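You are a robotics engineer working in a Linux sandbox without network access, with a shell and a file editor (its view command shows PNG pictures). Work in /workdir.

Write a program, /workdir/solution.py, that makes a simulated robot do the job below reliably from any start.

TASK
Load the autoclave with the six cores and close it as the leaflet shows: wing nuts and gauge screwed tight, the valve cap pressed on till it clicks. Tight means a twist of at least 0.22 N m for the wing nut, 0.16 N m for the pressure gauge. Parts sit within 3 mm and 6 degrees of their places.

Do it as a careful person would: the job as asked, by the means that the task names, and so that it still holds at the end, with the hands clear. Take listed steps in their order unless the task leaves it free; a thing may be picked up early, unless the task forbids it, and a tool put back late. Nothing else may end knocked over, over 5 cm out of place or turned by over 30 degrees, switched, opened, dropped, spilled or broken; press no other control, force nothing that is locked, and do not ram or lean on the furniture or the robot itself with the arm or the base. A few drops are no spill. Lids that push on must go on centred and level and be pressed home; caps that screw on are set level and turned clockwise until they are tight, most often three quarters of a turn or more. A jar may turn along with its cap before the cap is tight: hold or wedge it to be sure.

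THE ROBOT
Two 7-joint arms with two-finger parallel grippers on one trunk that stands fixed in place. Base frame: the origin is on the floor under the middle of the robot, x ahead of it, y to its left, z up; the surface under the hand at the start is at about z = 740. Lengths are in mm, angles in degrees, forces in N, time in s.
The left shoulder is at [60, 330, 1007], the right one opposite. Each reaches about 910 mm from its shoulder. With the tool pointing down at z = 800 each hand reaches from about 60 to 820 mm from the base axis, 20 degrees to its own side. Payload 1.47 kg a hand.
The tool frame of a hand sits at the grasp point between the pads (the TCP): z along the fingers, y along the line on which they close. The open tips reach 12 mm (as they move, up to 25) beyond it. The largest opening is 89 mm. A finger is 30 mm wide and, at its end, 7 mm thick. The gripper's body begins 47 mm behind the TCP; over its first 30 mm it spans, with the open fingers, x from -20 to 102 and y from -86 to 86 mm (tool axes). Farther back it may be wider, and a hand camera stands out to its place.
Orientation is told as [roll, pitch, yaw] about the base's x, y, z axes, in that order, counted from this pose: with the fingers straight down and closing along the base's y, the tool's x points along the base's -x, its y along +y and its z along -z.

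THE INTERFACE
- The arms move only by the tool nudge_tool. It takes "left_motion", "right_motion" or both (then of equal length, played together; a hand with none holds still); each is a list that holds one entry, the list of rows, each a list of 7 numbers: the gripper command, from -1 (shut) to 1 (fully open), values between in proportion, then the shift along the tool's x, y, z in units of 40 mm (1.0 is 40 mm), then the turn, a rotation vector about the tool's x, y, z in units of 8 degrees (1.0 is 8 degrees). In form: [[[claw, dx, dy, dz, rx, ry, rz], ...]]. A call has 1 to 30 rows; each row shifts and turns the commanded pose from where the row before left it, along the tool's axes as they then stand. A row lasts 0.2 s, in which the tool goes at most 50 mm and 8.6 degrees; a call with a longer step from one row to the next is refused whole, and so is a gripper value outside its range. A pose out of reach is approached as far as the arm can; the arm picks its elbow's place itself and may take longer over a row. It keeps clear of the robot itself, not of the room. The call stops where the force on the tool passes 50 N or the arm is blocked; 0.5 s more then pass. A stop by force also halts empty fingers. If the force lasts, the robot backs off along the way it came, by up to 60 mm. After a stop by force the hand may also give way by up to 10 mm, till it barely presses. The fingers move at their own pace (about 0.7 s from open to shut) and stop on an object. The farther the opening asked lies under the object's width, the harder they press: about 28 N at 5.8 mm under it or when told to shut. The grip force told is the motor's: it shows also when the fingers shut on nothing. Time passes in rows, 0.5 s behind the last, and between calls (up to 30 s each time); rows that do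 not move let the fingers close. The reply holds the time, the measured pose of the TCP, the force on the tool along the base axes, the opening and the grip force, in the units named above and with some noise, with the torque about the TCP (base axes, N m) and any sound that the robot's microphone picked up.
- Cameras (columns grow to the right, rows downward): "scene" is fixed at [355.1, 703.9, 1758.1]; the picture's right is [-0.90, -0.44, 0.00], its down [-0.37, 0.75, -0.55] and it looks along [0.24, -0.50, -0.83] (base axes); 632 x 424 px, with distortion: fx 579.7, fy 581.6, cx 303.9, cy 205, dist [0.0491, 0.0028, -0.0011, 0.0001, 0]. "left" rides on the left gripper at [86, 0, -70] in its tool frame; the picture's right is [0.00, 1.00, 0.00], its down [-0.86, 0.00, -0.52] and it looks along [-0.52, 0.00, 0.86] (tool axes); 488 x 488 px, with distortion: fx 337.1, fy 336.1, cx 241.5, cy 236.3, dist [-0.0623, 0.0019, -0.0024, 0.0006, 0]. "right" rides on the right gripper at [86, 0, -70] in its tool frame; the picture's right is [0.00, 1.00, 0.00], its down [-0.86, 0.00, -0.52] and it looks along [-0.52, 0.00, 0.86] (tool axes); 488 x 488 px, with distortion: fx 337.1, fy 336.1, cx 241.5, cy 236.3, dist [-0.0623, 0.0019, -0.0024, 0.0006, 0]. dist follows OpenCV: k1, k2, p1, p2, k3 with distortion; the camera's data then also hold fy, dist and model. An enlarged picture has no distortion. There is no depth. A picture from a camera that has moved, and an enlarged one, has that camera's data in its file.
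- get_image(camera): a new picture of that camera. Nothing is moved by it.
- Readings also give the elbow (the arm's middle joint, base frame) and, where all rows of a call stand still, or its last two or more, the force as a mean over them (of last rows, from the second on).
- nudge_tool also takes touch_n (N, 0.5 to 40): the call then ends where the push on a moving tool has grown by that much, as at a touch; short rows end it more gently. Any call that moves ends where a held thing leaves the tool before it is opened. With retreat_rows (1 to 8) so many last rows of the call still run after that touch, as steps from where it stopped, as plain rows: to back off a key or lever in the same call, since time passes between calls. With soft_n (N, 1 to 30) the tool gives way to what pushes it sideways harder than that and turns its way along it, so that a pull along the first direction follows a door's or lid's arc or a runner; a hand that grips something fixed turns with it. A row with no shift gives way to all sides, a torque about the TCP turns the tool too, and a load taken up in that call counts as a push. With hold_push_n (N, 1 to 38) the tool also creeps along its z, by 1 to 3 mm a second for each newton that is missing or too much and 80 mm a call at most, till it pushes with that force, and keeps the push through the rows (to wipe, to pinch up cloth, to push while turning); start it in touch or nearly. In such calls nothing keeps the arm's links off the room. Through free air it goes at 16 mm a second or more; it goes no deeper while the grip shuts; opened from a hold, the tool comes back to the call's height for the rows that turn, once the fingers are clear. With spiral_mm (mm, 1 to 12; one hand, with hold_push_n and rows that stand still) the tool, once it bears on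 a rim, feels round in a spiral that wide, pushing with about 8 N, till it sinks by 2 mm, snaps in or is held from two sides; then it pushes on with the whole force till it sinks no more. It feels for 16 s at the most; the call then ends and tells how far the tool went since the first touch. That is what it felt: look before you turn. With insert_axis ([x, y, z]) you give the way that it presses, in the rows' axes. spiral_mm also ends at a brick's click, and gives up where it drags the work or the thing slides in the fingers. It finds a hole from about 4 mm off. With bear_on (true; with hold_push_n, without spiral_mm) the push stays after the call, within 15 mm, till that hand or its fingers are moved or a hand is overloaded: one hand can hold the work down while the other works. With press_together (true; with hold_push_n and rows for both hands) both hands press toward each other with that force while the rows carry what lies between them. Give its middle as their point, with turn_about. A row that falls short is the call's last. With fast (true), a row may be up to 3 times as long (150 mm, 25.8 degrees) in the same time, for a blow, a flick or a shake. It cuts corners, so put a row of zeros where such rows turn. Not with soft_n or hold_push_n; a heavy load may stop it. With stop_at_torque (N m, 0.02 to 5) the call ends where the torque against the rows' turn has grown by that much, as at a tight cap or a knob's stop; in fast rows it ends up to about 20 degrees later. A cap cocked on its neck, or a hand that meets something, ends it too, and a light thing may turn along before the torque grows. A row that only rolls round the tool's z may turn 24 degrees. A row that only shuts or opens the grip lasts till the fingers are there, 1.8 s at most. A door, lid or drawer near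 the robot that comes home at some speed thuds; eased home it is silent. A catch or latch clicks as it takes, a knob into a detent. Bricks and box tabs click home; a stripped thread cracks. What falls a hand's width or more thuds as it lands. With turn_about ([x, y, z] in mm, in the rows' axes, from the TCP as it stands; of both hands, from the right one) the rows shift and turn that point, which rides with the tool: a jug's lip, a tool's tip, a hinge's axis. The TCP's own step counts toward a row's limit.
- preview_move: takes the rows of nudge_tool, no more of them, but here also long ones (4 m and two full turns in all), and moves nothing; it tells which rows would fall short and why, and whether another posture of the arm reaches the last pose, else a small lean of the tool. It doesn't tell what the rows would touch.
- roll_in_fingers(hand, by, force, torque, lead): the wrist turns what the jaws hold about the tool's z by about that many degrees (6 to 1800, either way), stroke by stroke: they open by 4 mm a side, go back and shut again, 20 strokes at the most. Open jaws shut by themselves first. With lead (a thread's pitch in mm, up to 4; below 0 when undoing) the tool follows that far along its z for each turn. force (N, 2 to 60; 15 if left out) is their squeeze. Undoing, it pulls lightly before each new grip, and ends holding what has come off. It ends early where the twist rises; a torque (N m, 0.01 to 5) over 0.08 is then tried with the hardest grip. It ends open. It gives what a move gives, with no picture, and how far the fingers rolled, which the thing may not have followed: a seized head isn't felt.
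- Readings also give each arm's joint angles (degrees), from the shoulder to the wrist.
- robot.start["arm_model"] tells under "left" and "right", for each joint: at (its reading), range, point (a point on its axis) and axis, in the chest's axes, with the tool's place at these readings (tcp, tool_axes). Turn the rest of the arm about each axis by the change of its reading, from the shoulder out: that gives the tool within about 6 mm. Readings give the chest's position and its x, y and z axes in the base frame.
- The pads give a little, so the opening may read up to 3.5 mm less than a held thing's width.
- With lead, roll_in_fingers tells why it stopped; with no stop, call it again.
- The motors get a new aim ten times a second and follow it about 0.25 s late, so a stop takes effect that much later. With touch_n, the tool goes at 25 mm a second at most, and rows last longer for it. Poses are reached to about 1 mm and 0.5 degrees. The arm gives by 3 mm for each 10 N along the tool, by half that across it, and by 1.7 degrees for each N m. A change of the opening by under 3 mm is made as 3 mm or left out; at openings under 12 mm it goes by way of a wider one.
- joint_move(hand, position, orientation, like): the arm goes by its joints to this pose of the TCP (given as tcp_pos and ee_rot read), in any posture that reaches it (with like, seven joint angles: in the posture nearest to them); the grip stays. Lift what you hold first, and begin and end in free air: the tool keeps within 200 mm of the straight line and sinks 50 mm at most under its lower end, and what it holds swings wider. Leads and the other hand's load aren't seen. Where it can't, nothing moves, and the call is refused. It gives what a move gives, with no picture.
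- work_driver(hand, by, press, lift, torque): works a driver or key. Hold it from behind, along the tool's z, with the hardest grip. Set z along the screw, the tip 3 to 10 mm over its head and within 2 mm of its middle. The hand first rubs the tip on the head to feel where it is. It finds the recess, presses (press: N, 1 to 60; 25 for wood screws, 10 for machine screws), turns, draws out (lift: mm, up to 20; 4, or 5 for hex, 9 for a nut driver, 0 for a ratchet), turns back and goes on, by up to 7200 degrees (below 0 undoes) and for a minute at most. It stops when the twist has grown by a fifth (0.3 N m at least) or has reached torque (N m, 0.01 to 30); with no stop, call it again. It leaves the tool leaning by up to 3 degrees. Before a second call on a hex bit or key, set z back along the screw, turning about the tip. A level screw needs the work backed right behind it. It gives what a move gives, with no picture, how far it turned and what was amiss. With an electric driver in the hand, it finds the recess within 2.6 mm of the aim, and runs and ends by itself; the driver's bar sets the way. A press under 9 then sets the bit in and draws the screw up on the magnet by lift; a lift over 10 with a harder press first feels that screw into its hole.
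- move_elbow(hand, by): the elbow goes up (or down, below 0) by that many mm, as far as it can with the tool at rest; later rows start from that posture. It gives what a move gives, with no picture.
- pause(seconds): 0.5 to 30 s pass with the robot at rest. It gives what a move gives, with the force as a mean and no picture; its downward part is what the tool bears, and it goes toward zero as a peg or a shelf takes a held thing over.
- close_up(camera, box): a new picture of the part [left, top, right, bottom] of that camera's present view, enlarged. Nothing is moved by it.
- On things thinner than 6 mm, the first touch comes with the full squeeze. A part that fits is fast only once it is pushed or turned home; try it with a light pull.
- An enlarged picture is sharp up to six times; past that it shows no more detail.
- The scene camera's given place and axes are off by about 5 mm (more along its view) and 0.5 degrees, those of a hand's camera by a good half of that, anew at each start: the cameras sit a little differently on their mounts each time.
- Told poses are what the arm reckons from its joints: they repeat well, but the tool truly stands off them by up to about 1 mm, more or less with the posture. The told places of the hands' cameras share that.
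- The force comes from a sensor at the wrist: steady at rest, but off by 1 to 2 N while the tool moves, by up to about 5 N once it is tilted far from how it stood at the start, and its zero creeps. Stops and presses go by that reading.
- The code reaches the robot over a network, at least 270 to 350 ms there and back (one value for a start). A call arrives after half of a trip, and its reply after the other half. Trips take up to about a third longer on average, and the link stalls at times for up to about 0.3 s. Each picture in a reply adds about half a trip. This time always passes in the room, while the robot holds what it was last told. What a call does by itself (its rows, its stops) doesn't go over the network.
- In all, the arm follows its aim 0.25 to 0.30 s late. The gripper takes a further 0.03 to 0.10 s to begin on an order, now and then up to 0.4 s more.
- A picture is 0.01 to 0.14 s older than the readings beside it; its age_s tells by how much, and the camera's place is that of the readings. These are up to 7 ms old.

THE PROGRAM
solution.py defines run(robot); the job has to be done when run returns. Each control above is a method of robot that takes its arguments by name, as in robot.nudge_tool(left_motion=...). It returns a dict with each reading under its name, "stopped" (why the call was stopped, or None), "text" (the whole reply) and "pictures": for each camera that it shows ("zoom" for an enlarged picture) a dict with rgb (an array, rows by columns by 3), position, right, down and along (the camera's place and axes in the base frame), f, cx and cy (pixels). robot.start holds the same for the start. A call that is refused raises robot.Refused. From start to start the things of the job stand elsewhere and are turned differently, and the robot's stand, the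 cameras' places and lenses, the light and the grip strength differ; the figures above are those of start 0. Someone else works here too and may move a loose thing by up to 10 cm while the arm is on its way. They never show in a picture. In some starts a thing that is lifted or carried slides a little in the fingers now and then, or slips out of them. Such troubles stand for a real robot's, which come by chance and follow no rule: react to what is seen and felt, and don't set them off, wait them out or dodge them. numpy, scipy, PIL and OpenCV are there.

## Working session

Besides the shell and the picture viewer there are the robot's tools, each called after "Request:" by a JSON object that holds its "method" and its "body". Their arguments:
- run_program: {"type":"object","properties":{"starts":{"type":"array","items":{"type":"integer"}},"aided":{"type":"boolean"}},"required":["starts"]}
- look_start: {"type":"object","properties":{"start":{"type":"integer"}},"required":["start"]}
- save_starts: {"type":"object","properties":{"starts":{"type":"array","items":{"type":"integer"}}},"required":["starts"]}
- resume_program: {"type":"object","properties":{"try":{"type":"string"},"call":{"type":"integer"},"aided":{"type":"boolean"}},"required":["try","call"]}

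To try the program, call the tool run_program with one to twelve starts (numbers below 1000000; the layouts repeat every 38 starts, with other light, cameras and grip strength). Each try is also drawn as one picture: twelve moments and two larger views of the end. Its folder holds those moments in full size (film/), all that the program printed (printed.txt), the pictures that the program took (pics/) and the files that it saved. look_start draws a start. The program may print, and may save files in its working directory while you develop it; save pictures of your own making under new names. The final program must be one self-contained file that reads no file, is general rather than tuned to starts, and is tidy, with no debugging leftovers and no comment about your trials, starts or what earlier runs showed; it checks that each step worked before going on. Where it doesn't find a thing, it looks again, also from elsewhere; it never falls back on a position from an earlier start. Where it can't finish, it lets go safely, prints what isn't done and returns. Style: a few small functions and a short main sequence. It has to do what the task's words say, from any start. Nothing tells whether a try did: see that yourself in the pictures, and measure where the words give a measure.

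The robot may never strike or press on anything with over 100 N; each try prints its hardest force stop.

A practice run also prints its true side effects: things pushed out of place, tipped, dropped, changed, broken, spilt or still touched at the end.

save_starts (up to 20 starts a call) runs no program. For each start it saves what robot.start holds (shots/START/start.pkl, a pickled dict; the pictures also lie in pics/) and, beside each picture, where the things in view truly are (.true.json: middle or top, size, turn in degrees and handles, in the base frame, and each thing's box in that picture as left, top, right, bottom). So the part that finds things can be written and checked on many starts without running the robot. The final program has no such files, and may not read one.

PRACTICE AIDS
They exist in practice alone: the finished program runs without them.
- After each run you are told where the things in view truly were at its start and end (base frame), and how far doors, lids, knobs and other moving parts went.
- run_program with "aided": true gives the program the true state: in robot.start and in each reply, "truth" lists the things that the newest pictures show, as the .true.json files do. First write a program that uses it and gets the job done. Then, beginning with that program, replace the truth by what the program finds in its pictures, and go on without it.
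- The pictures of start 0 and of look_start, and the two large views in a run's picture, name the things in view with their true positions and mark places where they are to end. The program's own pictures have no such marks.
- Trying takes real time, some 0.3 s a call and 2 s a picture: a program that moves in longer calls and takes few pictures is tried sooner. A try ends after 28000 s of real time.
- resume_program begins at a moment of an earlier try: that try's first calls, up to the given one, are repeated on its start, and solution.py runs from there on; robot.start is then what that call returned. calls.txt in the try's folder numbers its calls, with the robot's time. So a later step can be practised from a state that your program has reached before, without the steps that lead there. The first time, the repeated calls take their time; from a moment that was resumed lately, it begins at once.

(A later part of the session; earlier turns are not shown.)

```bash
cd /workdir; cat src/c_view.py src/d_fit.py src/e_parts.py
```

```text
# ---------------------------------------------------------------- pictures

CAMERA = pose([86, 0, -70], np.array([[0, 1, 0], [-0.857, 0, -0.515], [-0.515, 0, 0.857]]).T)
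GREY, BRASS, RED, BARE, WOOD = range(5)


def ramp(values, low, high):
    return np.clip((values - low) / (high - low), 0, 1)


def fill(image, corners, value):
    """Paints the convex hull of the corners, which are given as row and column."""
    cv2.fillConvexPoly(image, cv2.convexHull(np.round(16 * corners[:, 1::-1]).astype(np.int32)), float(value), shift=4)


def disc(radius):
    return cv2.getStructuringElement(cv2.MORPH_ELLIPSE, (2 * int(radius) + 1,) * 2)


class View:
    """An undistorted picture from a hand's camera, with the things that may hide others in it."""

    def __init__(self, picture, arm, blockers=()):
        u, _, v = np.linalg.svd(np.column_stack([picture["right"], picture["down"], picture["along"]]))
        self.arm, self.told = arm, pose(picture["position"], u @ v)
        self.focal, self.centre = picture["f"], np.array([picture["cx"], picture["cy"]])
        self.rgb = cv2.GaussianBlur(picture["rgb"].astype(np.float32), (0, 0), 0.8)
        self.blockers = [(fingers(arm.width), arm.pose), *blockers]
        self.colours = self.sort_colours()

    @property
    def camera(self):
        return self.told @ self.arm.mount

    def rebase(self, frame):
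        """From now on the view is reckoned in the axes of this frame."""
        self.told = inverse(frame) @ self.told
        self.blockers = [(shape, inverse(frame) @ where) for shape, where in self.blockers]

    def scale(self, point):
        """Pixels to the mm at this point."""
        return self.focal / max(20, apply(inverse(self.camera), point)[2])

    def project(self, points):
        local = apply(inverse(self.camera), points)
        return self.centre + self.focal * local[..., :2] / np.maximum(local[..., 2:], 1)

    def sort_colours(self):
        """How surely each pixel is grey, brass, red, bare bench or wood. The blue bench gives the colour cast."""
        red, green, blue = np.log(self.rgb + 8).transpose(2, 0, 1)
        hues = np.dstack([red - blue, green - (red + blue) / 2])
        if self.arm.tint is None:
            self.arm.tint = np.median(hues[hues[..., 0] <= np.percentile(hues[..., 0], 50)], axis=0)
        warmth, yellow = (hues - self.arm.tint).transpose(2, 0, 1)
        bare, warm = ramp(warmth, 0.21, 0.13), ramp(warmth, 0.42, 0.56)
        brass, red = warm * ramp(yellow, 0.045, 0.085), warm * ramp(yellow, -0.06, -0.14)
        shown = np.ones(warmth.shape, np.float32)
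        for shape, frame in self.blockers:
            for solid in shape.solids:
                fill(shown, self.project(apply(frame, solid))[:, ::-1], 0)
        return np.dstack([1 - bare - warm, brass, red, bare, warm - brass - red]) * cv2.erode(shown, disc(4))[..., None]

    def plan(self, colour, corner, size, cell=1):
        """A colour as it lies on a level grid whose rows run along x from the corner."""
        steps = self.camera[:3, :3].T @ np.column_stack([[0, cell, 0], [cell, 0, 0], corner - self.camera[:3, 3]])
        lens = np.array([[self.focal, 0, self.centre[0]], [0, self.focal, self.centre[1]], [0, 0, 1]])
        return cv2.warpPerspective(self.colours[..., colour].astype(np.float32), lens @ steps, size[::-1],
                                   flags=cv2.INTER_LINEAR | cv2.WARP_INVERSE_MAP)


def snap(arm, point=None, radius=None, blockers=()):
    """A picture from the hand's camera, enlarged round a point if one is given."""
    box = [0, 0, 488, 488]
    if radius:
        x, y, depth = apply(inverse(arm.pose @ CAMERA @ arm.mount), point)
        half = np.clip(337 * radius / depth, 41, 243)
        u, v = np.clip([241.5 + 337 * x / depth, 236.3 + 337 * y / depth], half, 487 - half)
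        box = [int(edge) for edge in (u - half, v - half, u + half, v + half)]
    return View(arm.robot.close_up(camera=arm.name, box=box)["pictures"]["zoom"], arm, blockers)


def viewpoint(arm, point, distance, wrist, tilt, lean=0):
    """The tool pose that centres the point in the camera, leaning away from the shoulder by so many degrees."""
    bearing = heading(point - arm.shoulder)
    axes = turn(polar(lean, bearing - 90)) @ pointing(bearing + wrist, tilt)
    return pose(point - axes @ apply(CAMERA, [0, 0, distance]), axes)

# ---------------------------------------------------------------- shapes, and fitting them to pictures

def circle(radius, z, at=(0, 0), count=48):
    return polar(radius, np.arange(count) * 360 / count, z) + [at[0], at[1], 0]


def lathe(*profile, at=(0, 0), count=48):
    return np.vstack([circle(radius, z, at, count) for radius, z in profile])


def block(xs, ys, zs):
    return np.array(list(product(xs, ys, zs)), float)


class Shape:
    """Convex solids, given by their corners, and closed lines that show on them."""

    def __init__(self, solids, rims=()):
        self.solids, self.rims = list(solids), list(rims)
        self.faces = [np.unique(ConvexHull(solid).equations.round(4), axis=0) for solid in self.solids]
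        self.corners = np.vstack(self.solids)
        self.middle = (self.corners.min(0) + self.corners.max(0)) / 2
        self.radius = np.linalg.norm(self.corners - self.middle, axis=1).max()

    def hides(self, eye, points, margin):
        hidden = np.zeros(len(points), bool)
        for faces in self.faces:
            near = faces[:, :3] @ eye + faces[:, 3] - margin
            far = points @ faces[:, :3].T + faces[:, 3] - margin
            cut = near / np.where(np.abs(near - far) < 1e-9, 1e-9, near - far)
            enters = np.where((near > 0) & (far <= 0), cut, 0).max(1)
            leaves = np.where((near <= 0) & (far > 0), cut, 1).min(1)
            hidden |= ~((near > 0) & (far > 0)).any(1) & (enters < leaves)
        return hidden

    def outline(self, view, frame):
        """Visible edge points in the shape's own axes, and the edges' normals in the picture."""
        loops = [solid[cv2.convexHull(view.project(apply(frame, solid)).astype(np.float32), returnPoints=False)[:, 0]]
                 for solid in self.solids] + self.rims
        points, normals = [], []
        for loop in loops:
            loop = np.vstack([loop, loop[:1]])
            steps = np.diff(view.project(apply(frame, loop)), axis=0)
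            lengths = np.linalg.norm(steps, axis=1) + 1e-9
            run = np.append(0, np.cumsum(lengths))
            marks = np.arange(2, run[-1], max(4, run[-1] / 250))
            index = np.searchsorted(run, marks) - 1
            points.append(loop[index] + np.diff(loop, axis=0)[index] * ((marks - run[index]) / lengths[index])[:, None])
            normals.append(steps[index, ::-1] * [1, -1] / lengths[index, None])
        points, normals = np.vstack(points), np.vstack(normals)
        placed = apply(frame, points)
        pixels = view.project(placed)
        shown = ((pixels > 3) & (pixels < np.array(view.rgb.shape[1::-1]) - 4)).all(1)
        for shape, where, margin in [(self, frame, -0.15)] + [(*blocker, 0.8) for blocker in view.blockers]:
            back = inverse(where)
            shown &= ~shape.hides(apply(back, view.camera[:3, 3]), apply(back, placed), margin)
        return points[shown], normals[shown]


def nearest_edges(image, pixels, normals, reach):
    """Offset along each normal of the best edge within reach, and whether there is one."""
    offsets = np.arange(-np.ceil(reach) - 1, np.ceil(reach) + 1.1, 0.5)
    grid = (pixels[:, None] + offsets[:, None] * normals[:, None]).astype(np.float32)
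    profile = cv2.remap(image, grid[..., 0], grid[..., 1], cv2.INTER_LINEAR, borderMode=cv2.BORDER_REPLICATE)
    slope = np.linalg.norm(np.atleast_3d(profile[:, 2:] - profile[:, :-2]), axis=2)
    before, here, after = slope[:, :-2], slope[:, 1:-1], slope[:, 2:]
    peaks = here * (here > before) * (here >= after) * (here > 2.5) * np.exp(-(offsets[2:-2] / reach) ** 2)
    best = np.arange(len(pixels)), peaks.argmax(1)
    bend = np.minimum(before[best] - 2 * here[best] + after[best], -1e-6)
    return offsets[2:-2][best[1]] + 0.25 * (before[best] - after[best]) / bend, peaks[best] > 0


def nudged(frame, change, centre=np.zeros(3), axes=np.eye(3)):
    """The frame shifted, and turned about one of its points, along the given axes."""
    point = apply(frame, centre)
    return pose(point + axes @ change[:3], turn(axes @ change[3:6])) @ pose(-point) @ frame


def fit(views, shape, frame, spread, reach=3.0, axes=np.eye(3), arm=None):
    """Moves the shape onto the edges in the views; with an arm, that hand's camera mount is fitted too.

    Spread is how far the pose may be off (x, y, z and turns about them), reach how far edges are sought, in mm.
    Returns the pose and the share of the outline that lies on edges.
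    """
    spread = np.array(list(spread) + [3, 3, 3, 0.3, 0.3, 0.3] * (arm is not None), float)
    change, share = np.zeros(len(spread)), 0.0

    def place(values):
        if arm:
            arm.mount = pose(values[6:9], turn(values[9:]))
        return nudged(frame, values, shape.middle, axes)

    for scope in np.geomspace(reach, 0.3, 9):
        where, found, total = place(change), [], 0
        for view in views:
            points, normals = shape.outline(view, where)
            total += len(points)
            if len(points):
                scale = view.scale(apply(where, shape.middle))
                pixels = view.project(apply(where, points))
                offset, seen = nearest_edges(view.rgb, pixels, normals, max(2, scope * scale))
                goal = (pixels * normals).sum(1) + offset
                found.append((view, points[seen], normals[seen], goal[seen], max(0.7, 0.12 * scale, scope * scale / 3)))
        if total < 20:
            return frame, 0.0

        def misses(values):
            where = place(values)
            return np.concatenate([((view.project(apply(where, points)) * normals).sum(1) - goal) / width
                                   for view, points, normals, goal, width in found])

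        miss = misses(change)
        slopes = np.column_stack([(misses(change + step) - miss) / 0.01 for step in 0.01 * np.eye(len(change))])
        for _ in range(3):
            weighted = slopes.T * (0.25 / (1 + miss ** 2))
            step = np.linalg.solve(weighted @ slopes + np.diag(spread ** -2), -weighted @ miss - change / spread ** 2)
            change, miss = change + step, miss + slopes @ step
        share = np.sum(np.abs(miss) < 1.5) / total
    return place(change), share


def match(view, kind, point, reach):
    """Resting poses of a kind within reach of the point, each with how well it suits the colours, the best first."""
    cell, size = 1 + (reach > 150 or kind.shape.radius > 50), kind.shape.radius
    half, eye = int((1.2 * size + 12) / cell), view.camera[:3, 3]
    span, middle = half + reach // cell, np.append(point[:2], TABLE + kind.level)
    seen = {colour: view.plan(colour, middle - [span * cell, span * cell, 0], (2 * span + 1,) * 2, cell)
            for colour in set(kind.colours)}
    found = []
    for rest in kind.rests[::3 if reach > 150 and len(kind.rests) > 12 else 1]:
        frame = pose(np.append(point[:2] - apply(rest, kind.shape.middle)[:2], TABLE)) @ rest
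        layers = sorted(zip([apply(frame, solid) for solid in kind.shape.solids], kind.colours), key=lambda layer: layer[0][:, 2].max())
        stencil = np.full((2 * half + 1,) * 2, BARE, np.uint8)
        for corners, colour in layers + [(apply(frame, hole), BARE) for hole in kind.holes]:
            fill(stencil, (eye + (corners - eye) * (middle[2] - eye[2]) / (corners[:, 2:] - eye[2]) - middle) / cell + half, colour)
        score = weights = 0
        for colour, image in seen.items():
            inside = (stencil == colour).astype(np.float32)
            if inside.sum() * cell ** 2 > 40:
                band = cv2.dilate(inside, disc(6 / cell)) - inside
                weight = inside.sum() ** 0.5
                score = score + weight * cv2.matchTemplate(image, inside / inside.sum() - band / band.sum(), cv2.TM_CCORR)
                weights += weight
        score /= weights
        for peak in np.argwhere((score > 0.3) & (score == cv2.dilate(score, disc(14 / cell)))):
            found.append((score[tuple(peak)], pose([*(peak * cell - reach // cell * cell), 0]) @ frame))
    return sorted(found, key=lambda entry: -entry[0])


# ---------------------------------------------------------------- the parts; each stands on z = 0 as it is to be fitted

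STUDS = [polar(66, 45 + 90 * k) for k in range(4)]
RINGS = [polar(28.1, 120 * k) for k in range(3)]
VALVE = polar(36, 0)
WING = [(6.5, 2.2), (12, 2.8), (18.9, 12), (18.9, 18.8), (17.3, 21.5), (12, 21.9), (10.4, 20.3), (6.5, 12)]
ROUND = range(0, 360, 15)


def fingers(width):
    half, tip = width / 2, tip_reach(width)
    solids = [block((-15, 15), (half, half + 7), (tip - 41, tip)),
              block((-8.5, 8.5), (half, half + 13.5), (tip - 41, tip - 9.5)),
              np.vstack([block((-14, 14), (half, half + 24), [tip - 41]), block((-14, 14), (0, half + 52), [tip - 70])])]
    return Shape(solids + [solid * [1, -1, 1] for solid in solids])


def ring_lines(z, places=RINGS):
    return [circle(radius, z + rise, at) for at in places for radius, rise in ((15, 3.2), (15.8, 3.9), (16.6, 3.9), (17.4, 3.2))]


def standing(period=1, step=15):
    return [spin(yaw) for yaw in range(0, period, step)]


def lying(height, period=360, step=15, tip=(90, 0, 0)):
    return [spin(yaw) @ pose([0, 0, height], turn(tip)) for yaw in range(0, period, step)]


class Grip:
    """Ways to hold a part such that the jaws close on a line of it, as tool poses in the part's axes.

    The least share of the line has to be between the pads. A shallow grip is taken with the finger tips on the bench,
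    and serves only to set the part down another way.
    """

    def __init__(self, line, width, yaws, tilts, shifts, depths, axes=np.eye(3), least=0.35, shallow=False):
        self.line, self.width, self.least, self.shallow = np.linspace(*np.array(line, float), 25), width, least, shallow
        self.tools = np.array([pose(self.line[12], axes @ pointing(yaw, tilt)) @ pose([shift, 0, depth - tip_reach(width)])
                               for yaw, tilt, shift, depth in product(yaws, tilts, shifts, depths)])

    def bite(self, tools):
        """The share of the line that lies well between the pads."""
        local = (self.line - tools[:, None, :3, 3]) @ tools[:, :3, :3]
        inside = (np.abs(local[..., 0]) < 13) & (local[..., 2] < tip_reach(self.width) - 1)
        return inside.mean(1)


class Kind:
    """A sort of part: its shape and colours, how it may lie about, and how it may be held.

    The hand may have to let it go as much as drop over its seat; a touch less than slack over the seat means that it is in.
    """

    def __init__(self, name, shape, colours, level, rests, turns, grips, holes=(), drop=2.5, slack=3):
        self.name, self.shape, self.colours, self.level, self.rests = name, shape, colours, level, rests
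        self.turns, self.round = np.array([spin(yaw) for yaw in turns]), turns is ROUND
        self.grips, self.holes, self.drop, self.slack = grips, holes, drop, slack


def axis(top, bottom, at=(0, 0)):
    return [(*at, top), (*at, bottom)]


POT = Shape([lathe((78, -12), (78, -0.5), (77.5, 0), count=96)]
            + [lathe((3.8, 0), (3.8, 32.2), (2.9, 33.4), at=at, count=16) for at in STUDS],
            [circle(77.75, -0.2, count=96), circle(48.2, 3, count=96)] + [circle(2.9, 33.4, at, 16) for at in STUDS])
WALL = Shape([np.vstack([polar(radius, [15 * k, 15 * k + 15], z) for radius in radii for z in (-100, top)])
              for k in range(24) for radii, top in (((48.4, 51), 3), ((51, 78), 0))] + POT.solids[1:])
FOOT = Shape([block((-85, 85), (-85, 85), (-100, -84)), block((-10, 16), (-110, 110), (-100, -91)),
              block((85, 500), (-59, -43), (-100, -82)), lathe((49, -100), (49, -80))])

RING = Shape([lathe((17.4, 0), (17.4, 3.2))], ring_lines(0, [(0, 0)]))

FLANGE = Kind("pot", Shape(POT.solids[:1]), [GREY], 100, [pose([0, 0, 100])], [0], [])
LEANS = (-20, -10, 0, 10, 20, 30)
ASKEW = tuple(side * tilt for side in (-1, 1) for tilt in (32, 45, 55, 70, 90, 110, 125, 140))
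CARRIER = Kind("carrier", Shape([lathe((46.6, 0), (46.6, 4), count=72), lathe((7, 4), (7, 33.6), (6.5, 34.1), count=24),
                                 lathe((4, 34), (4, 76.6), (2.5, 78.1), count=16)], ring_lines(4) + [circle(2.5, 78.1, count=16)]),
               [GREY] * 3, 4, standing(120), (0, 120, 240), [Grip(axis(76, 50), 8, range(0, 120, 15), LEANS, [0], [10])],
               slack=9)
SHELF = Kind("shelf", Shape([lathe((46.6, 0), (46.6, 3), count=72), lathe((7.5, 3), (7.5, 27.2), (7, 28), count=24)],
                            ring_lines(3) + [circle(4.7, 28, count=24)]),
             [BRASS] * 2, 3, standing(120), (0, 120, 240), [Grip(axis(28, 12), 15, range(0, 120, 15), LEANS, [0], [6])],
             slack=9)
CORE = Kind("core", Shape([lathe((13, 0), (14.1, 1.1), (14.1, 22.9), (13, 24))], [circle(13.05, 24), circle(14.1, 22.9)]),
            [GREY], 14, standing() + lying(14, 180, 30), ROUND,
            [Grip(axis(23.5, 11), 28, [0], (-16, -10, 0, 10, 16, 25), (-11, -6, 0, 6, 11), (0.5, 8)),
             Grip(axis(23.5, 16.5), 28, [0], (-10, -5, 0, 5, 10), (-11.5, -6, 6, 11.5), [0.5]),
             Grip(axis(23, 1), 28, [0], ASKEW, [0], [6])], drop=15.5, slack=1.8)
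SEAL = Kind("seal", Shape([lathe((58, 0), (59, 1), (59, 7), (58, 8), count=96)], [circle(52.3, 8, count=96)]),
            [RED], 5, standing(), ROUND, [Grip(axis(8, 0, (0, 54.3)), 9, (0, 180), (-8, 0, 8), [0], [2.5])],
            holes=[circle(52, 5)], drop=6, slack=6)
LID = Kind("lid", Shape([lathe((60.4, 0), (60.4, 6), count=96), lathe((11, 6), (11, 32), count=24),
                         lathe((5, 32), (5, 39), (3.8, 41), count=16), lathe((7, 6), (7, 11), at=VALVE, count=16),
                         lathe((3, 11), (3, 26), at=VALVE, count=12)]
                        + [lathe((11.5, 0), (11.5, 6), at=at, count=24) for at in STUDS],
                        [circle(4.8, 6, at, 24) for at in STUDS]),
           [GREY] * 3 + [BRASS] * 2 + [GREY] * 4, 6, standing(360, 10), [0], [Grip(axis(32, 12), 22, ROUND, LEANS, [0], [7])], slack=8)
WASHER = Kind("washer", Shape([lathe((9.9, 0), (10.6, 0.7), (10.6, 4.3), (9.9, 5))],
                              [circle(4.45, 4.3, count=24), circle(5.15, 5, count=24), circle(9.9, 5), circle(10.6, 4.3)]),
              [GREY], 18, [pose([0, 0, 15]), np.eye(4)], ROUND, [Grip(axis(5, -4), 21, [0], (-10, 0, 10, 20), (-6, 0, 6), [5])],
              holes=[circle(4.3, 5)], drop=12, slack=12)
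NUT = Kind("wing nut", Shape([lathe((7.4, 0), (8, 0.6), (8, 11.4), (7.4, 12), count=32)]
                             + [np.array([(side * x, y, z) for x, z in WING for y in (-2, 2)]) for side in (-1, 1)]),
           [BRASS] * 3, 9, lying(8) + standing(180), (0, 180),
           [Grip(axis(18.8, 12), 37.8, [90], (-15, 0, 15) + ASKEW, (-11, -7, 0, 7, 11), (4, 9)),
            Grip([(-12, 0, 11), (12, 0, 11)], 22, (0, 180), range(-30, 31, 10), [0], [6], turn([90, 0, 0]), least=0.9)]
           + [Grip(axis(18.8, 12), 37.5, (90, 270), (-6, 0, 6), (-9, -4, 4, 9), [6],
                   turn([0, 0, roll]) @ turn([90, 0, 0]), least=0.8, shallow=True) for roll in (-8.5, 8.5)],
           holes=[circle(4, 12)], drop=1.5, slack=3.5)
GAUGE = Kind("gauge", Shape([lathe((10, 0), (10.5, 0.5), (10.5, 12.5), (5, 15), count=32), lathe((4.5, 15), (4.5, 22), count=16),
                             apply(pose([0, 0, 46], turn([90, 0, 0])), lathe((23.5, -11), (25, -9.5), (25, 9.5), (23.5, 11)))]),
             [BRASS, BRASS, GREY], 16, lying(11) + lying(10, tip=(0, 71, 0)) + standing(180), (0, 180),
             [Grip([(0, -9.5, 46), (0, 9.5, 46)], 50, [90], (-20, 0, 20) + ASKEW, (-6, 0, 6), [10], turn([0, roll, 0]))
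              for roll in (0, -18, 18, -36, 36)]
             + [Grip(axis(52, 40), 22, [0], (-71, -50, -35, 35, 50, 71), [0], [12], least=0.9)], drop=0.5, slack=2.5)
CAP = Kind("valve cap", Shape([lathe((11, 0), (11, 14)), lathe((11, 14), (11, 24), (9, 26))], [circle(9, 26)]),
           [GREY, RED], 20, standing() + lying(11, 360, 30) + lying(26, 360, 120, (180, 0, 0)), ROUND,
           [Grip(axis(24, 8), 22, [0], (-30, -20, -10, 0, 10, 20, 30, 45), (-7, 0, 7), (0, 5)), Grip(axis(24, 2), 22, [0], ASKEW, [0], [6])],
           slack=4)
ANY_TURN = np.array(standing(360, 7))
KINDS = [CARRIER, SHELF, CORE, SEAL, LID, WASHER, NUT, GAUGE, CAP]  #D
```

```bash
cd /workdir; cat src/f_room.py src/g_find.py
```

```text
# ---------------------------------------------------------------- the bench, and keeping clear of what is on it

CORNER, CELLS = np.array([150, -750, TABLE]), (950, 1500)
BOARD, CLUTTER, SKY = TABLE + 8, TABLE + 26, TABLE + 78


def lattice(xs, ys, zs):
    return block(*[np.linspace(*span, int(abs(span[1] - span[0]) / 7) + 2) if np.ndim(span) else [span]
                   for span in (xs, ys, zs)])


def hand_points(*widths):
    """Points on the outside of the hand at these openings, in the tool's axes."""
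    parts = [lattice((-22, 22), (0, 52), -47), lattice((22, 102), (0, 24), -55), lattice((-57, -22), (0, 38), -75)]
    for width in widths:
        half, tip = width / 2, tip_reach(width)
        parts += [lattice((-15, 15), (half, half + 7), (tip - 40, tip)), lattice((-8.5, 8.5), half + 13.5, (tip - 40, tip - 9.5))]
        for back in np.arange(40, 70, 3):
            wide = 12.5 if back < 51 else 6.5
            parts.append(lattice((-wide, wide), half + np.interp(back, [40, 49, 56.5, 65, 70], [14, 25, 33.5, 50, 55]), tip - back))
    return np.vstack(parts + [part * [1, -1, 1] for part in parts] + [lathe(*[(48, z) for z in range(-290, -89, 20)], count=16)])


def heights(things):
    """A map of how high these things stand, a cell to the mm."""
    image = np.full(CELLS, TABLE, np.float32)
    for solid in sorted((apply(frame, solid) for shape, frame in things for solid in shape.solids), key=lambda s: s[:, 2].max()):
        fill(image, solid - CORNER, solid[:, 2].max())
    return image


def under(image, points):
    """What a map holds below each point."""
    cells = np.clip(np.round(points[..., :2] - CORNER[:2]).astype(int), 0, np.array(CELLS) - 1)
    return image[cells[..., 0], cells[..., 1]]


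def gaps(relief, frames, points):
    """For each pose, how far the points could still sink."""
    frames = np.reshape(frames, (-1, 4, 4))
    placed = points @ frames[:, :3, :3].transpose(0, 2, 1) + frames[:, None, :3, 3]
    return (placed[..., 2] - under(relief, placed)).min(1)


class Bench:
    """What is known of the bench: the pot, what is fitted to it, and where other things lie."""

    def __init__(self, robot):
        self.robot, self.arms = robot, [Arm(robot, "left"), Arm(robot, "right")]
        self.pot, self.fitted, self.working = None, [], self.arms[1]
        self.dice, self.doubt, self.relays, self.near = np.random.default_rng(0), 0, 0, None
        self.forget()

    def forget(self):
        self.views, self.spent, self.ground = [], [], np.full(CELLS, CLUTTER, np.float32)
        self.bulky, self.top = np.zeros(CELLS, bool), np.ones(CELLS, bool)

    def things(self):
        if self.pot is None:
            return []
        return [(WALL, self.pot), (FOOT, self.pot)] + [(shape, self.pot @ frame) for shape, frame in self.fitted]

    def note(self, view):
        """Marks what a view shows to be bare bench or board, and the bench's edges. Large patches left are leaflet or wall."""
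        self.ground[(view.plan(WOOD, CORNER, CELLS) > 0.6) & (self.ground > BOARD)] = BOARD
        self.ground[view.plan(BARE, CORNER, CELLS) > 0.6] = TABLE
        rows, columns = (np.flatnonzero(share >= 0.4 * share.max()) for share in map((self.ground <= BOARD).mean, (1, 0)))
        self.top[:] = False
        self.top[rows[0]:, columns[0]:columns[-1]] = True
        covered = np.uint8((self.ground > BOARD) & (heights(self.things()) == TABLE))
        covered = cv2.morphologyEx(covered, cv2.MORPH_CLOSE, np.ones((9, 9)))
        dense = cv2.blur(np.float32(covered), (260, 100)) > 0.88
        self.bulky = (cv2.dilate(np.uint8(dense), np.ones((100, 260))) & covered) > 0

    def cleared(self, shape, frame):
        """The map without this part."""
        own = (cv2.dilate(heights([(shape, frame)]), disc(5)) > TABLE) & (self.ground > BOARD)
        return np.where(own, np.float32(TABLE if apply(frame, shape.corners)[:, 2].min() < TABLE + 5 else BOARD), self.ground)

    def relief(self, margin, floor=TABLE, without=None):
        """How high things stand, grown sideways by a margin. The leaflet and the wall rise steeply behind the pot."""
        ground = np.where(self.top.any(1, keepdims=True), self.cleared(*without) if without else self.ground, np.float32(TABLE))
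        ground = cv2.morphologyEx(ground, cv2.MORPH_OPEN, disc(2))
        behind = int(self.pot[0, 3] + 150 - CORNER[0])
        ground[behind:] = np.maximum(ground[behind:], TABLE + 1.5 * np.cumsum((self.bulky & (ground > BOARD))[behind:], axis=0))
        return np.maximum(floor, cv2.dilate(np.maximum(ground, heights(self.things())), disc(margin)))

    def room(self, without):
        """A map of how far it is to the nearest thing or edge."""
        return cv2.distanceTransform(np.uint8((self.relief(1, without=without) == TABLE) & self.top), cv2.DIST_L2, 5)

    def within(self, point):
        """Whether a point is over the bench and not too far off for the arms."""
        return under(self.top, point) and np.linalg.norm((point - self.nearest(point).shoulder)[:2]) < 920

    def nearest(self, point):
        return min(self.arms, key=lambda arm: np.linalg.norm(arm.shoulder - point))

    def use(self, arm):
        """Parks the other arm, if it was at work."""
        other, self.working = self.working, arm
        if other is not arm:
            other.park()


def glide(bench, arm, goal, load=np.zeros((0, 3))):
    """Takes the hand, with the points of its load, over everything to the goal or to just above it."""
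    bench.use(arm)
    arm.unwind()
    relief = bench.relief(14, SKY)
    points = np.vstack([hand_points(*np.linspace(0, max(arm.opening, arm.width), 3)), load])
    path = arm.arc(goal)
    for _ in range(2):
        level = path[:, 2, 3] + np.maximum(0, 12 - gaps(relief, path, points))
        level = np.maximum.reduce([level, np.append(level[1:], 0), np.append(0, level[:-1])])
        path[:, 2, 3] = np.minimum(np.maximum.accumulate(level), np.maximum.accumulate(level[::-1])[::-1])
        path = arm.drawn_in(path)
    last = arm.drawn_in([raised(goal, max(0, 12 - gaps(relief, goal, points)[0]))])
    if arm.move(*path, *last, step=45, twist=8.4):
        show(arm, f"BLOCKED {arm.joints}")  #D
        raise Trouble("the hand's move was cut short")


# ---------------------------------------------------------------- looking

def middle(kind, frame):
    return apply(frame, kind.shape.middle)


def choose_view(bench, arm, point, distance, wrists, tilt, leans=(0, 12, -12, 25, -25, 38)):
    """The first viewpoint, by lean and wrist angle, that the arm reaches and from which nothing hides the point."""
    frames = np.array([viewpoint(arm, point, distance + extra, wrist, tilt, lean)
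                       for extra in (0, 50) for lean in leans for wrist in wrists])
    merit = np.minimum(arm.solve(frames)[1], 3) - 0.01 * np.arange(len(frames))
    if bench.pot is not None:
        merit += np.minimum(0, gaps(bench.relief(14, SKY), frames, hand_points(89)) - 12) / 3
        eyes, around = (frames @ CAMERA)[:, :3, 3], circle(12, 4, count=12) + point
        for shape, frame in bench.things():
            merit -= [20 * shape.hides(apply(inverse(frame), eye), apply(inverse(frame), around), 0).mean() for eye in eyes]
    return frames[merit.argmax()]


def watch(bench, arm, point, distance, radius=None, wrists=(180, 130, 230, 85, 275), tilt=31, **options):
    """Takes the open hand to a viewpoint and returns the view; with the usual tilt it looks straight down."""
    arm.opening = 89
    glide(bench, arm, choose_view(bench, arm, point, distance, wrists, tilt, **options))
    arm.move(rest=1)
    return snap(arm, point, radius, bench.things())


def look_from_afar(bench, arm, frame, point=None, radius=None):
    """The view from a pose high over the bench, in a list that is empty if the arm can't go there."""
    bench.use(arm)
    if not arm.travel(frame):
        return []
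    arm.grip(89)
    return [snap(arm, point, radius, bench.things())]


def survey(bench, wander=0):
    """Looks down on the whole bench anew, from places that lie up to so far off the usual ones."""
    views = []
    for arm in bench.arms:
        for x, y in ((400, 430), (640, 450), (800, 200), (600, 130), (410, 130)):
            point = np.array([x, y * arm.side, TABLE]) + polar(wander, bench.dice.uniform(0, 360))
            views += look_from_afar(bench, arm, choose_view(bench, arm, point, 380, (180, 130, 230), 31))
    bench.forget()
    bench.views = views
    for view in views:
        bench.note(view)


def find_pot(bench):
    """Finds the pot, and fits each camera's mount by looking at it from all round."""
    for attempt in range(3):
        survey(bench, 50 * attempt)
        matches = sorted([(score, frame, view) for view in bench.views for score, frame in match(view, FLANGE, view.camera[:3, 3], 200)],
                         key=lambda entry: -entry[0])
        fits = [fit([view], POT, frame, (10, 10, 0.1, 0.1, 0.1, 5), 15) for _, frame, view in matches[:10]]
        pot, share = max(fits, key=lambda entry: entry[1], default=(None, 0))
        log("pot", share, pot is not None and desc(pot))  #D
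        if share > 0.5:
            break
    else:
        raise Lost("the pot is not to be seen")
    for arm in bench.arms[::-1]:
        views = []
        for distance, wrist, tilt in ((250, 70, 19), (230, 120, 0), (220, 180, 40), (300, 180, 12), (230, 240, 0), (250, 290, 19)):
            frame = choose_view(bench, arm, pot[:3, 3], distance, [wrist], tilt)
            views += look_from_afar(bench, arm, frame, pot[:3, 3], 120)
        pot, share = fit(views, POT, pot, (5, 5, 0.01, 0.05, 0.05, 5), 8, arm=arm)
        log("calibrated", arm.name, desc(pot), share, desc(arm.mount))  #D
    bench.pot = pot


def guesses(bench, kind, count):
    """Where the survey shows something like this kind of part, the likeliest first; then where it shows anything."""
    matches = [(score, middle(kind, frame)) for view in bench.views for score, frame in match(view, kind, view.camera[:3, 3], 290)]
    matches.sort(key=lambda entry: 0.4 * under(bench.bulky, entry[1]) - entry[0])
    taken = heights(bench.things())
    loose = cv2.morphologyEx(np.uint8((bench.ground > BOARD) & ~bench.bulky & (taken == TABLE)), cv2.MORPH_OPEN, disc(2))
    patches = [CORNER + [row, column, 0] for column, row in cv2.connectedComponentsWithStats(loose)[3][1:]]
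    patches.sort(key=lambda point: np.linalg.norm(point - bench.pot[:3, 3]))
    points, known = [], [point for owner, point in bench.spent if owner in (kind, None)]
    for limit, candidates in ((count, [point for _, point in matches]), (2 * count, patches)):
        for point in candidates:
            new = all(np.linalg.norm((point - other)[:2]) > 25 + kind.shape.radius / 2 for other in known + points)
            if new and len(points) < limit and bench.within(point) and under(taken, point) < TABLE + 40:
                points.append(point)
    return points


def best_fit(views, kind, frames, enough):
    """The best fit from these resting poses, unless a clearly better one has the part tipped or propped up."""
    def level(starts):
        return max((fit(views, kind.shape, start, (3, 3, 3, 0.3, 0.3, 12), 5) for start in starts), key=lambda entry: entry[1])

    frame, share = level(frames)
    if not kind.round:
        frame, share = level([nudged(frame, [0, 0, 0, 0, 0, by], kind.shape.middle) for by in (0, -4, 4, -8, 8)])
    if share > enough:
        return frame, share
    changes = [np.zeros(6), *(15 * np.eye(6)[3:5]), *(-15 * np.eye(6)[3:5]), 8 * np.eye(6)[2]]
    fits = [fit(views, kind.shape, nudged(start, change, kind.shape.middle), (3, 3, 4, 12, 12, 12), 5)
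            for start in frames[:2] + [frame] for change in changes]
    log("    level", desc(frame), share, "loose", [round(float(x[1]), 2) for x in fits])  #D
    return max([(frame, share)] + [entry for entry in fits if entry[1] > share + 0.08], key=lambda entry: entry[1])


def inspect(bench, kind, point):
    """Looks closely for a part round the point; returns its pose, or None."""
    def merit(entry):
        spot = middle(kind, entry[1])
        return entry[0] - np.linalg.norm((spot - point)[:2]) / 400 - 0.3 * under(bench.bulky, spot)

    for _ in range(2):
        arm = bench.nearest(point)
        above = watch(bench, arm, np.append(point[:2], TABLE), 240)
        bench.note(above)
        matches = [entry for entry in match(above, kind, point, 130) if bench.within(middle(kind, entry[1]))]
        if not matches:
            log("inspect", kind.name, point, "nothing")  #D
            drawn(above, name="none_" + kind.name)  #D
            return None
        score, frame = max(matches, key=merit)
        log("inspect", kind.name, point, "score", round(score, 2), desc(frame))  #D
        point, before = middle(kind, frame), point
        if np.linalg.norm((point - before)[:2]) < 50:
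            break
    frames = [frame for _, frame in matches if np.linalg.norm(middle(kind, frame) - point) < 20]
    views = [above, watch(bench, arm, point, 170 + kind.shape.radius, kind.shape.radius + 25, (120, 240, 180, 80, 280), -4)]
    frame, share = best_fit(views, kind, frames[:8], 0.8)
    log("  fit", desc(frame), round(share, 2))  #D
    drawn(views[1], (kind.shape, frame), name="look_" + kind.name)  #D
    return frame if share > max(0.45, 1.15 - score) else None


def find(bench, kind, near=None):
    """The pose of a loose part of this kind. It is sought near the given point first."""
    for attempt in range(4):
        if attempt:
            survey(bench, 40 * attempt)
        for point in [near] * (near is not None and attempt == 0) + guesses(bench, kind, 3 + attempt):
            frame = inspect(bench, kind, point)
            if frame is not None:
                return frame
            bench.spent.append((kind, point))
    raise Lost(f"no loose {kind.name} is to be seen")


def refit_pot(bench, arm, *blockers):
    """Sees where exactly the pot stands, as reckoned from the arm's present posture."""
    view = snap(arm, bench.pot[:3, 3], 100, list(blockers) + bench.things()[2:])
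    pot, share = fit([view], POT, bench.pot, (1, 1, 0.3, 0.05, 0.05, 0.3), 2.5)
    log("  pot", desc(pot), round(share, 2))  #D
    if share > 0.35:
        bench.pot = pot
```

```bash
cd /workdir; cat src/h_handle.py
```

```text
# ---------------------------------------------------------------- planning

def squared(kind, frame):
    """A part's pose made exactly upright if it nearly is, or with its x axis level if it lies and that makes no odds."""
    roll = wrap(heading(frame[2]) + 90, 180)
    if slant(frame) < 5:
        return pose(frame[:3, 3]) @ spin(heading(frame[:3, 0]))
    if slant(frame) > 45 and (kind.round or abs(roll) < 9):
        return frame @ spin(roll)
    return frame


def strain(arm, tools, usable):
    """How awkward the usable poses are for the arm; infinite for the rest, and out of reach or by the parked arm."""
    ease, usable = np.full(len(tools), -99.0), usable & (tools[:, 2, 2] < -0.38)
    for back in (0, 200):
        usable &= np.linalg.norm(tools[:, :2, 3] - back * tools[:, :2, 2] - arm.home[:2, 3] * [1, -1], axis=1) > 270
    if usable.any():
        ease[usable] = arm.solve(tools[usable])[1]
    return np.where(ease < -24, np.inf, np.maximum(0, 15 - ease) / 20) + 2 * (1 + tools[:, 2, 2])


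def lifted(tools, by):
    return tools + np.multiply.outer(by, pose(UP) - np.eye(4))


def grasps(bench, kind, frame, tight, wide):
    """For each arm and way to hold the part, the best pose to take it from: cost, arm, grip and tool pose."""
    found = []
    for grip in kind.grips:
        parts = np.tile(squared(kind, frame) @ kind.turns, (len(grip.tools), 1, 1))
        tools, hand = parts @ np.repeat(grip.tools, len(kind.turns), axis=0), hand_points(grip.width, grip.width + 12)
        sunk = np.where(tight > TABLE, tight, TABLE - 3) if grip.shallow else tight
        tools = lifted(tools, np.maximum(0, 1.5 - gaps(sunk, tools, hand)))
        bite = grip.bite(np.linalg.inv(parts) @ raised(tools, 2.5 * grip.shallow))
        cost = 1.5 * (1 - bite) + 0.5 * (gaps(wide, tools, hand) < 1) + bench.doubt * bench.dice.random(len(tools))
        for arm in bench.arms:
            total = (cost + strain(arm, lifted(tools, 110), bite > grip.least)).reshape(len(grip.tools), -1)
            best = total.argmin(1) + len(kind.turns) * np.arange(len(total))
            found += [(total.flat[i], arm, grip, tools[i], parts[i]) for i in best if np.isfinite(total.flat[i])]
    return sorted(found, key=lambda entry: entry[0])


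def landing(reliefs, arm, grip, held, seats, drop):
    """The cost of the best seat for a part so held, that seat, and how far above it the hand may have to let go."""
    tools, hand = seats @ inverse(held), hand_points(grip.width + 4)
    rise, worst = (np.maximum(-3, 1 - gaps(relief, tools, hand)) for relief in reliefs)
    hover = np.clip(TABLE + 160 - seats[:, 2, 3], 30, 110)
    cost = np.maximum(*(strain(arm, lifted(tools, by), rise < drop) for by in (rise, hover)))
    cost += (rise + 3) / 5 + np.minimum(worst - rise, 15) / 25
    return cost.min(), seats[cost.argmin()], rise[cost.argmin()]


def free_spots(bench, kind, frame, shoulder):
    """Bare places on the bench from which the arm with this shoulder takes a part with ease."""
    room = bench.room((kind.shape, frame))
    spots = block(range(300, 800, 15), range(-500, 500, 15), [TABLE])
    clear = under(room, spots) - kind.shape.radius
    cost = (np.abs(np.linalg.norm((spots - shoulder)[:, :2], axis=1) - 480) + np.linalg.norm(spots - frame[:3, 3], axis=1) / 3
            - 4 * np.minimum(clear, 55) + 60 * bench.doubt * bench.dice.random(len(spots)))
    chosen = []
    for spot in spots[np.argsort(cost)][clear[np.argsort(cost)] > 15]:
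        if len(chosen) < 6 and all(np.linalg.norm(spot - other) > 90 for other in chosen):
            chosen.append(spot)
    return chosen


def set_down(kind, spot, yaws, tips):
    """Poses on the bench at this spot, tipped about the part's x axis by so many degrees."""
    tipped = [pose(axes=turn([tip, 0, 0])) for tip in tips]
    return np.array([pose(spot) @ spin(yaw) @ raised(frame, -apply(frame, kind.shape.corners)[:, 2].min())
                     for yaw in yaws for frame in tipped])


def plan(bench, kind, frame, seats):
    """Arm, grip, tool pose, the part's pose and its goals: the seats if one grasp serves, else a place on the bench.

    There the part is stood up if that can be done; a wing nut rights itself from a lean. None if no hand can take it.
    """
    reliefs = [bench.relief(margin, without=(kind.shape, frame)) for margin in (2, 5)]
    options = grasps(bench, kind, frame, *reliefs)
    shoulder = bench.nearest(seats[0, :3, 3] * [1, (-1) ** (bench.relays // 2), 1]).shoulder
    spots = free_spots(bench, kind, frame, shoulder)
    limit = 4 + kind.drop / 5 + bench.relays if bench.doubt < 0.8 or bench.relays else 0
    leans = (0, -27, 27) if kind is NUT else [0]
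    tiers = [(seats, kind.drop * (1 + 0.1 * min(3, bench.relays)), limit)]
    tiers += [(set_down(kind, spot, range(0, 360, 30), leans), 3, 4 + bench.relays) for spot in spots]
    for spot in spots * int(slant(frame) > 45):
        yaws = heading(spot - shoulder) + np.array([-130, -90, -50])
        tiers.append((np.vstack([goal @ kind.turns for goal in set_down(kind, spot, yaws, [90])]), 6, 4))
    for goals, drop, limit in tiers + [(goals, drop, np.inf) for goals, drop, _ in tiers]:
        best = limit, None
        for cost, arm, grip, tool, part in options:
            if cost < best[0] and not (grip.shallow and goals is seats):
                cost += landing(reliefs, arm, grip, inverse(tool) @ part, goals, drop)[0]
                best = min(best, (cost, (arm, grip, tool, part, goals)), key=lambda entry: entry[0])
        if best[1]:
            log("plan", kind.name, best[1][0].name, "cost", round(best[0], 2), "of", len(options), "direct" if goals is seats else "relay " + desc(goals[0]), "tool", desc(best[1][2]), "in part", desc(inverse(best[1][3]) @ best[1][2]))  #D
            return best[1]
    return None


# ---------------------------------------------------------------- handling

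SEARCH = [np.zeros(3), *polar(1.3, [0, 180, 60, 240, 120, 300]), *polar(2.6, [30, 210, 90, 270, 150, 330])]


def line_up(arm, tool, tries=2):
    """Brings the hand right over the pose by its readings, from which the aim drifts off."""
    for _ in range(tries):
        log("    off", arm.pose[:3, 3] - tool[:3, 3])  #D
        arm.aim = arm.pose
        arm.move(raised(tool, max(0, arm.pose[2, 3] - tool[2, 3])))
        if apart(arm.pose, tool) < 0.5:
            break
    log("    off end", arm.pose[:3, 3] - tool[:3, 3])  #D


def lower(arm, tool, step=10):
    """Takes the hand straight down to the pose or to a touch; returns how far short it stayed."""
    line_up(arm, tool)
    if arm.pose[2, 3] - tool[2, 3] <= 8 or step <= 2 or not arm.move(raised(tool, 8), step=step, touch_n=5):
        arm.move(tool, step=2, touch_n=5, rest=1)
    log("    miss", arm.pose[:3, 3] - tool[:3, 3])  #D
    return arm.pose[2, 3] - tool[2, 3]


def steer(arm, tool):
    """Edges the hand closely over the pose; the arm sticks and slips round its aim."""
    for _ in range(8):
        log("    steer", arm.pose[:3, 3] - tool[:3, 3])  #D
        if apart(arm.pose, tool) < 0.35:
            break
        arm.move(pose(0.6 * (tool - arm.pose)[:3, 3]) @ arm.aim, rest=1)


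def let_go(arm, room=5):
    """Eases off if the hand bears on something, opens the jaws a little and takes the hand up."""
    if arm.stopped or arm.pose[2, 3] - arm.aim[2, 3] > 1:
        arm.move(raised(arm.aim, arm.pose[2, 3] - arm.aim[2, 3] + 0.5))
    arm.grip(max(arm.opening, arm.width + room))
    arm.move(raised(arm.aim, 20), step=5)
    arm.move(*arm.drawn_in([raised(arm.aim, 50)]))


def tips_over(bench, tools, usable):
    """Takes a shut hand to just above the easiest of the usable poses; returns the arm and that pose."""
    costs = np.array([strain(arm, tools, usable) + 0.3 * (arm is not bench.working) for arm in bench.arms])
    if not np.isfinite(costs.min()):
        raise Trouble("no hand gets there")
    side, index = np.unravel_index(costs.argmin(), costs.shape)
    bench.arms[side].opening = 0
    glide(bench, bench.arms[side], tools[index])
    return bench.arms[side], tools[index]


def coax(bench, frame, goal):
    """Slides a core that rides on the rim of its ring into the ring, under the shut finger tips."""
    way, outward = polar(7, heading((goal - frame)[:3, 3])), heading(goal[:3, 3] - bench.pot[:3, 3])
    tools = np.array([pose(goal[:3, 3] + polar(1.5, outward, 26), pointing(outward + yaw, tilt)) @ pose([0, 0, -tip_reach(0)])
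                      for yaw, tilt in ((180, 9), (0, -9))])
    arm, tool = tips_over(bench, pose(-0.4 * way) @ tools, gaps(bench.relief(1), tools, hand_points(0)) > -2)
    for _ in range(3):
        if 1 < lower(arm, raised(tool, -3), step=2) < 10:
            arm.move(pose(way) @ arm.aim, step=0.4, hold_push_n=5, insert_axis=(-arm.aim[2, :3]).tolist())
            show(arm, "  coaxed")  #D
        arm.move(raised(arm.aim, 8), step=4)
    arm.move(raised(arm.aim, 70), step=10)


def drag(bench, kind, frame):
    """Draws a part toward open bench under the shut finger tips, which press on its bulk."""
    top, hand = apply(frame, max(kind.shape.solids, key=lambda solid: ConvexHull(solid).volume).mean(0)), hand_points(0)
    top[2] = under(heights([(kind.shape, frame)]), top)
    relief, room = bench.relief(3, without=(kind.shape, frame)), bench.room((kind.shape, frame))
    tools = np.array([pose(top, pointing(yaw, tilt)) @ pose([shift, 0, -tip_reach(0)]) for yaw in range(0, 360, 20)
                      for tilt, shift in ((-45, -15), (-25, -15), (0, -9), (0, 0), (0, 9), (25, 15), (45, 15), (60, 15))])
    options = []
    for way, arm in product(polar(60, range(0, 360, 20)), bench.arms):
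        free = np.all([gaps(relief, pose(share * way) @ tools, hand) > -2 for share in (0, 0.3, 0.6, 1)], axis=0)
        space = np.minimum(under(room, top + np.outer([0.25, 0.6, 1, 1.5], way)), 90)
        free &= space.min() > 6 and top[0] + 2 * way[0] > min(top[0], bench.pot[0, 3] - 190)
        cost = strain(arm, tools, free) + strain(arm, pose(way) @ tools, free) + np.linalg.norm(top + way - arm.shoulder) / 100
        cost += 2 * bench.doubt * bench.dice.random() - space.sum() / 40
        options.append((cost.min(), arm, tools[cost.argmin()], way))
    cost, arm, tool, way = min(options, key=lambda option: option[0])
    log("drag", kind.name, round(cost, 2), arm.name, desc(tool), way)  #D
    if np.isfinite(cost):
        arm.opening = 0
        glide(bench, arm, tool)
        if lower(arm, raised(tool, -6)) < 9:
            show(arm, "  on it")  #D
            arm.move(pose(way) @ arm.aim, step=4, hold_push_n=5, insert_axis=(-arm.aim[2, :3]).tolist())
            show(arm, "  dragged")  #D


def take(bench, kind, frame, seats):
    """Grips the part; returns the arm, the grip, the part's pose in the hand and where it can go."""
    for _ in range(3):
        choice = plan(bench, kind, frame, seats)
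        if choice is None:
            drag(bench, kind, frame)
            raise Trouble(f"the {kind.name} lies where no hand can take it")
        arm, grip, tool, part, goals = choice
        arm.opening = grip.width + 12
        glide(bench, arm, tool)
        arm.move(rest=1)
        view = snap(arm, middle(kind, frame), kind.shape.radius + 20, bench.things())
        seen, share = fit([view], kind.shape, frame, (2, 2, 0.3, 0.5, 0.5, 3))
        log("  hover", desc(seen), round(share, 2))  #D
        drawn(view, (kind.shape, seen), name="hover_" + kind.name)  #D
        if share < 0.3:
            raise Trouble(f"the {kind.name} has moved")
        shift, frame = pose(middle(kind, seen) - middle(kind, frame)), seen
        if np.linalg.norm(shift[:3, 3]) < 2.5:
            break
    short = lower(arm, shift @ tool)
    if short > 3 + grip.shallow:
        show(arm, "  down")  #D
        raise Trouble(f"something is in the way of the {kind.name}")
    if short > 0.6 and not arm.stopped:
        arm.move(raised(arm.aim, -short), touch_n=5)
    arm.grip(0)
    show(arm, "  shut")  #D
    if abs(arm.width - grip.width) > 4:
        raise Trouble(f"the jaws have missed the {kind.name}")
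    bench.spent.append((None, middle(kind, frame)))
    bench.ground = bench.cleared(kind.shape, frame)
    return arm, grip, inverse(arm.pose) @ shift @ part, goals


def in_hand(bench, arm, kind, held):
    """Sees how the part now lies in the hand and, if the pot is in view, where exactly that stands."""
    arm.move(rest=1)
    start = arm.pose @ held
    view = snap(arm, middle(kind, start), kind.shape.radius + 15)
    firm, slid = (max((fit([view], kind.shape, start @ spin(by), spread, reach, arm.pose[:3, :3])
                       for by in ([0] if kind.round else (0, -5, 5, -12, 12))), key=lambda entry: entry[1])
                  for spread, reach in (((1.5, 1, 0.03, 2, 0.1, 6), 3), ((1.5, 1, 3, 2, 6, 6), 6)))
    frame, share = slid if slid[1] > firm[1] + 0.1 else firm
    if kind.round:
        frame = frame @ spin(-heading((inverse(start) @ frame)[:3, 0]))
    log("    firm", desc(inverse(arm.pose) @ firm[0]), round(firm[1], 2), "slid", desc(inverse(arm.pose) @ slid[0]), round(slid[1], 2))  #D
    log("  in hand", desc(held), "->", desc(inverse(arm.pose) @ frame), round(share, 2))  #D
    drawn(view, (kind.shape, frame), name="hand_" + kind.name)  #D
    if share < 0.3 or arm.width < 3:
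        raise Trouble(f"the {kind.name} is not in the hand as it should be")
    if apart(frame, bench.pot) < 100:
        refit_pot(bench, arm, (kind.shape, frame))
    return inverse(arm.pose) @ frame


def deliver(bench, arm, kind, grip, held, goals, drop, slack):
    """Lifts the part and sets it down on the best of the goals, trying round it where it sticks. Returns that goal."""
    if arm.move(raised(arm.aim, 25), step=10):
        raise Trouble(f"the {kind.name} did not come up")
    reliefs, seats = [bench.relief(margin) for margin in (2, 5)], inverse(bench.pot) @ goals
    for _ in range(3):
        _, goal, rise = landing(reliefs, arm, grip, held, bench.pot @ seats, drop + 20)
        glide(bench, arm, goal @ inverse(held), apply(held, kind.shape.corners))
        seat, before, held = inverse(bench.pot) @ goal, held, in_hand(bench, arm, kind, held)
        if np.abs(apply(held, kind.shape.corners) - apply(before, kind.shape.corners)).max() < 3:
            break
    for offset in SEARCH[:3 if kind is CORE else None]:
        goal = bench.pot @ seat
        tool = pose(offset) @ goal @ inverse(held)
        if rise < 3 or lower(arm, raised(tool, rise), step=5) < 2:
            lower(arm, raised(tool, -3), step=2)
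        gap = arm.pose[2, 3] - tool[2, 3]
        show(arm, f"  set: rise {rise:.1f} gap {gap:.1f} part {desc(arm.pose @ held)} goal {desc(goal)}")  #D
        if abs(arm.width - grip.width) > 4:
            raise Trouble(f"the {kind.name} has left the hand")
        if gap < max(1.3 * rise + 1, slack):
            if min(rise, gap) > 3:
                arm.move(raised(arm.aim, 0.8), rest=1)
                steer(arm, raised(tool, gap + 1))
            return goal
        arm.move(raised(arm.aim, 5))
        held = in_hand(bench, arm, kind, held)
    raise Trouble(f"the {kind.name} does not go down")


def carry(bench, kind, frame, seats):
    """Takes the part to a seat, or to a better place on the bench; returns where. In trouble it puts it back."""
    arm, grip, held, goals = take(bench, kind, frame, seats)
    source = arm.pose
    for hand in bench.arms:
        hand.heard = ""
    try:
        goal = deliver(bench, arm, kind, grip, held, goals, *((kind.drop, kind.slack) if goals is seats else (3, 4)))
    except Trouble:
        arm.move(rest=3)
        if arm.width > 3:
            glide(bench, arm, source, apply(held, kind.shape.corners))
            lower(arm, source, step=2)
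        raise
    let_go(arm, 5 if goals is seats else 12)
    bench.relays += goals is not seats
    return goal, goals is seats
```

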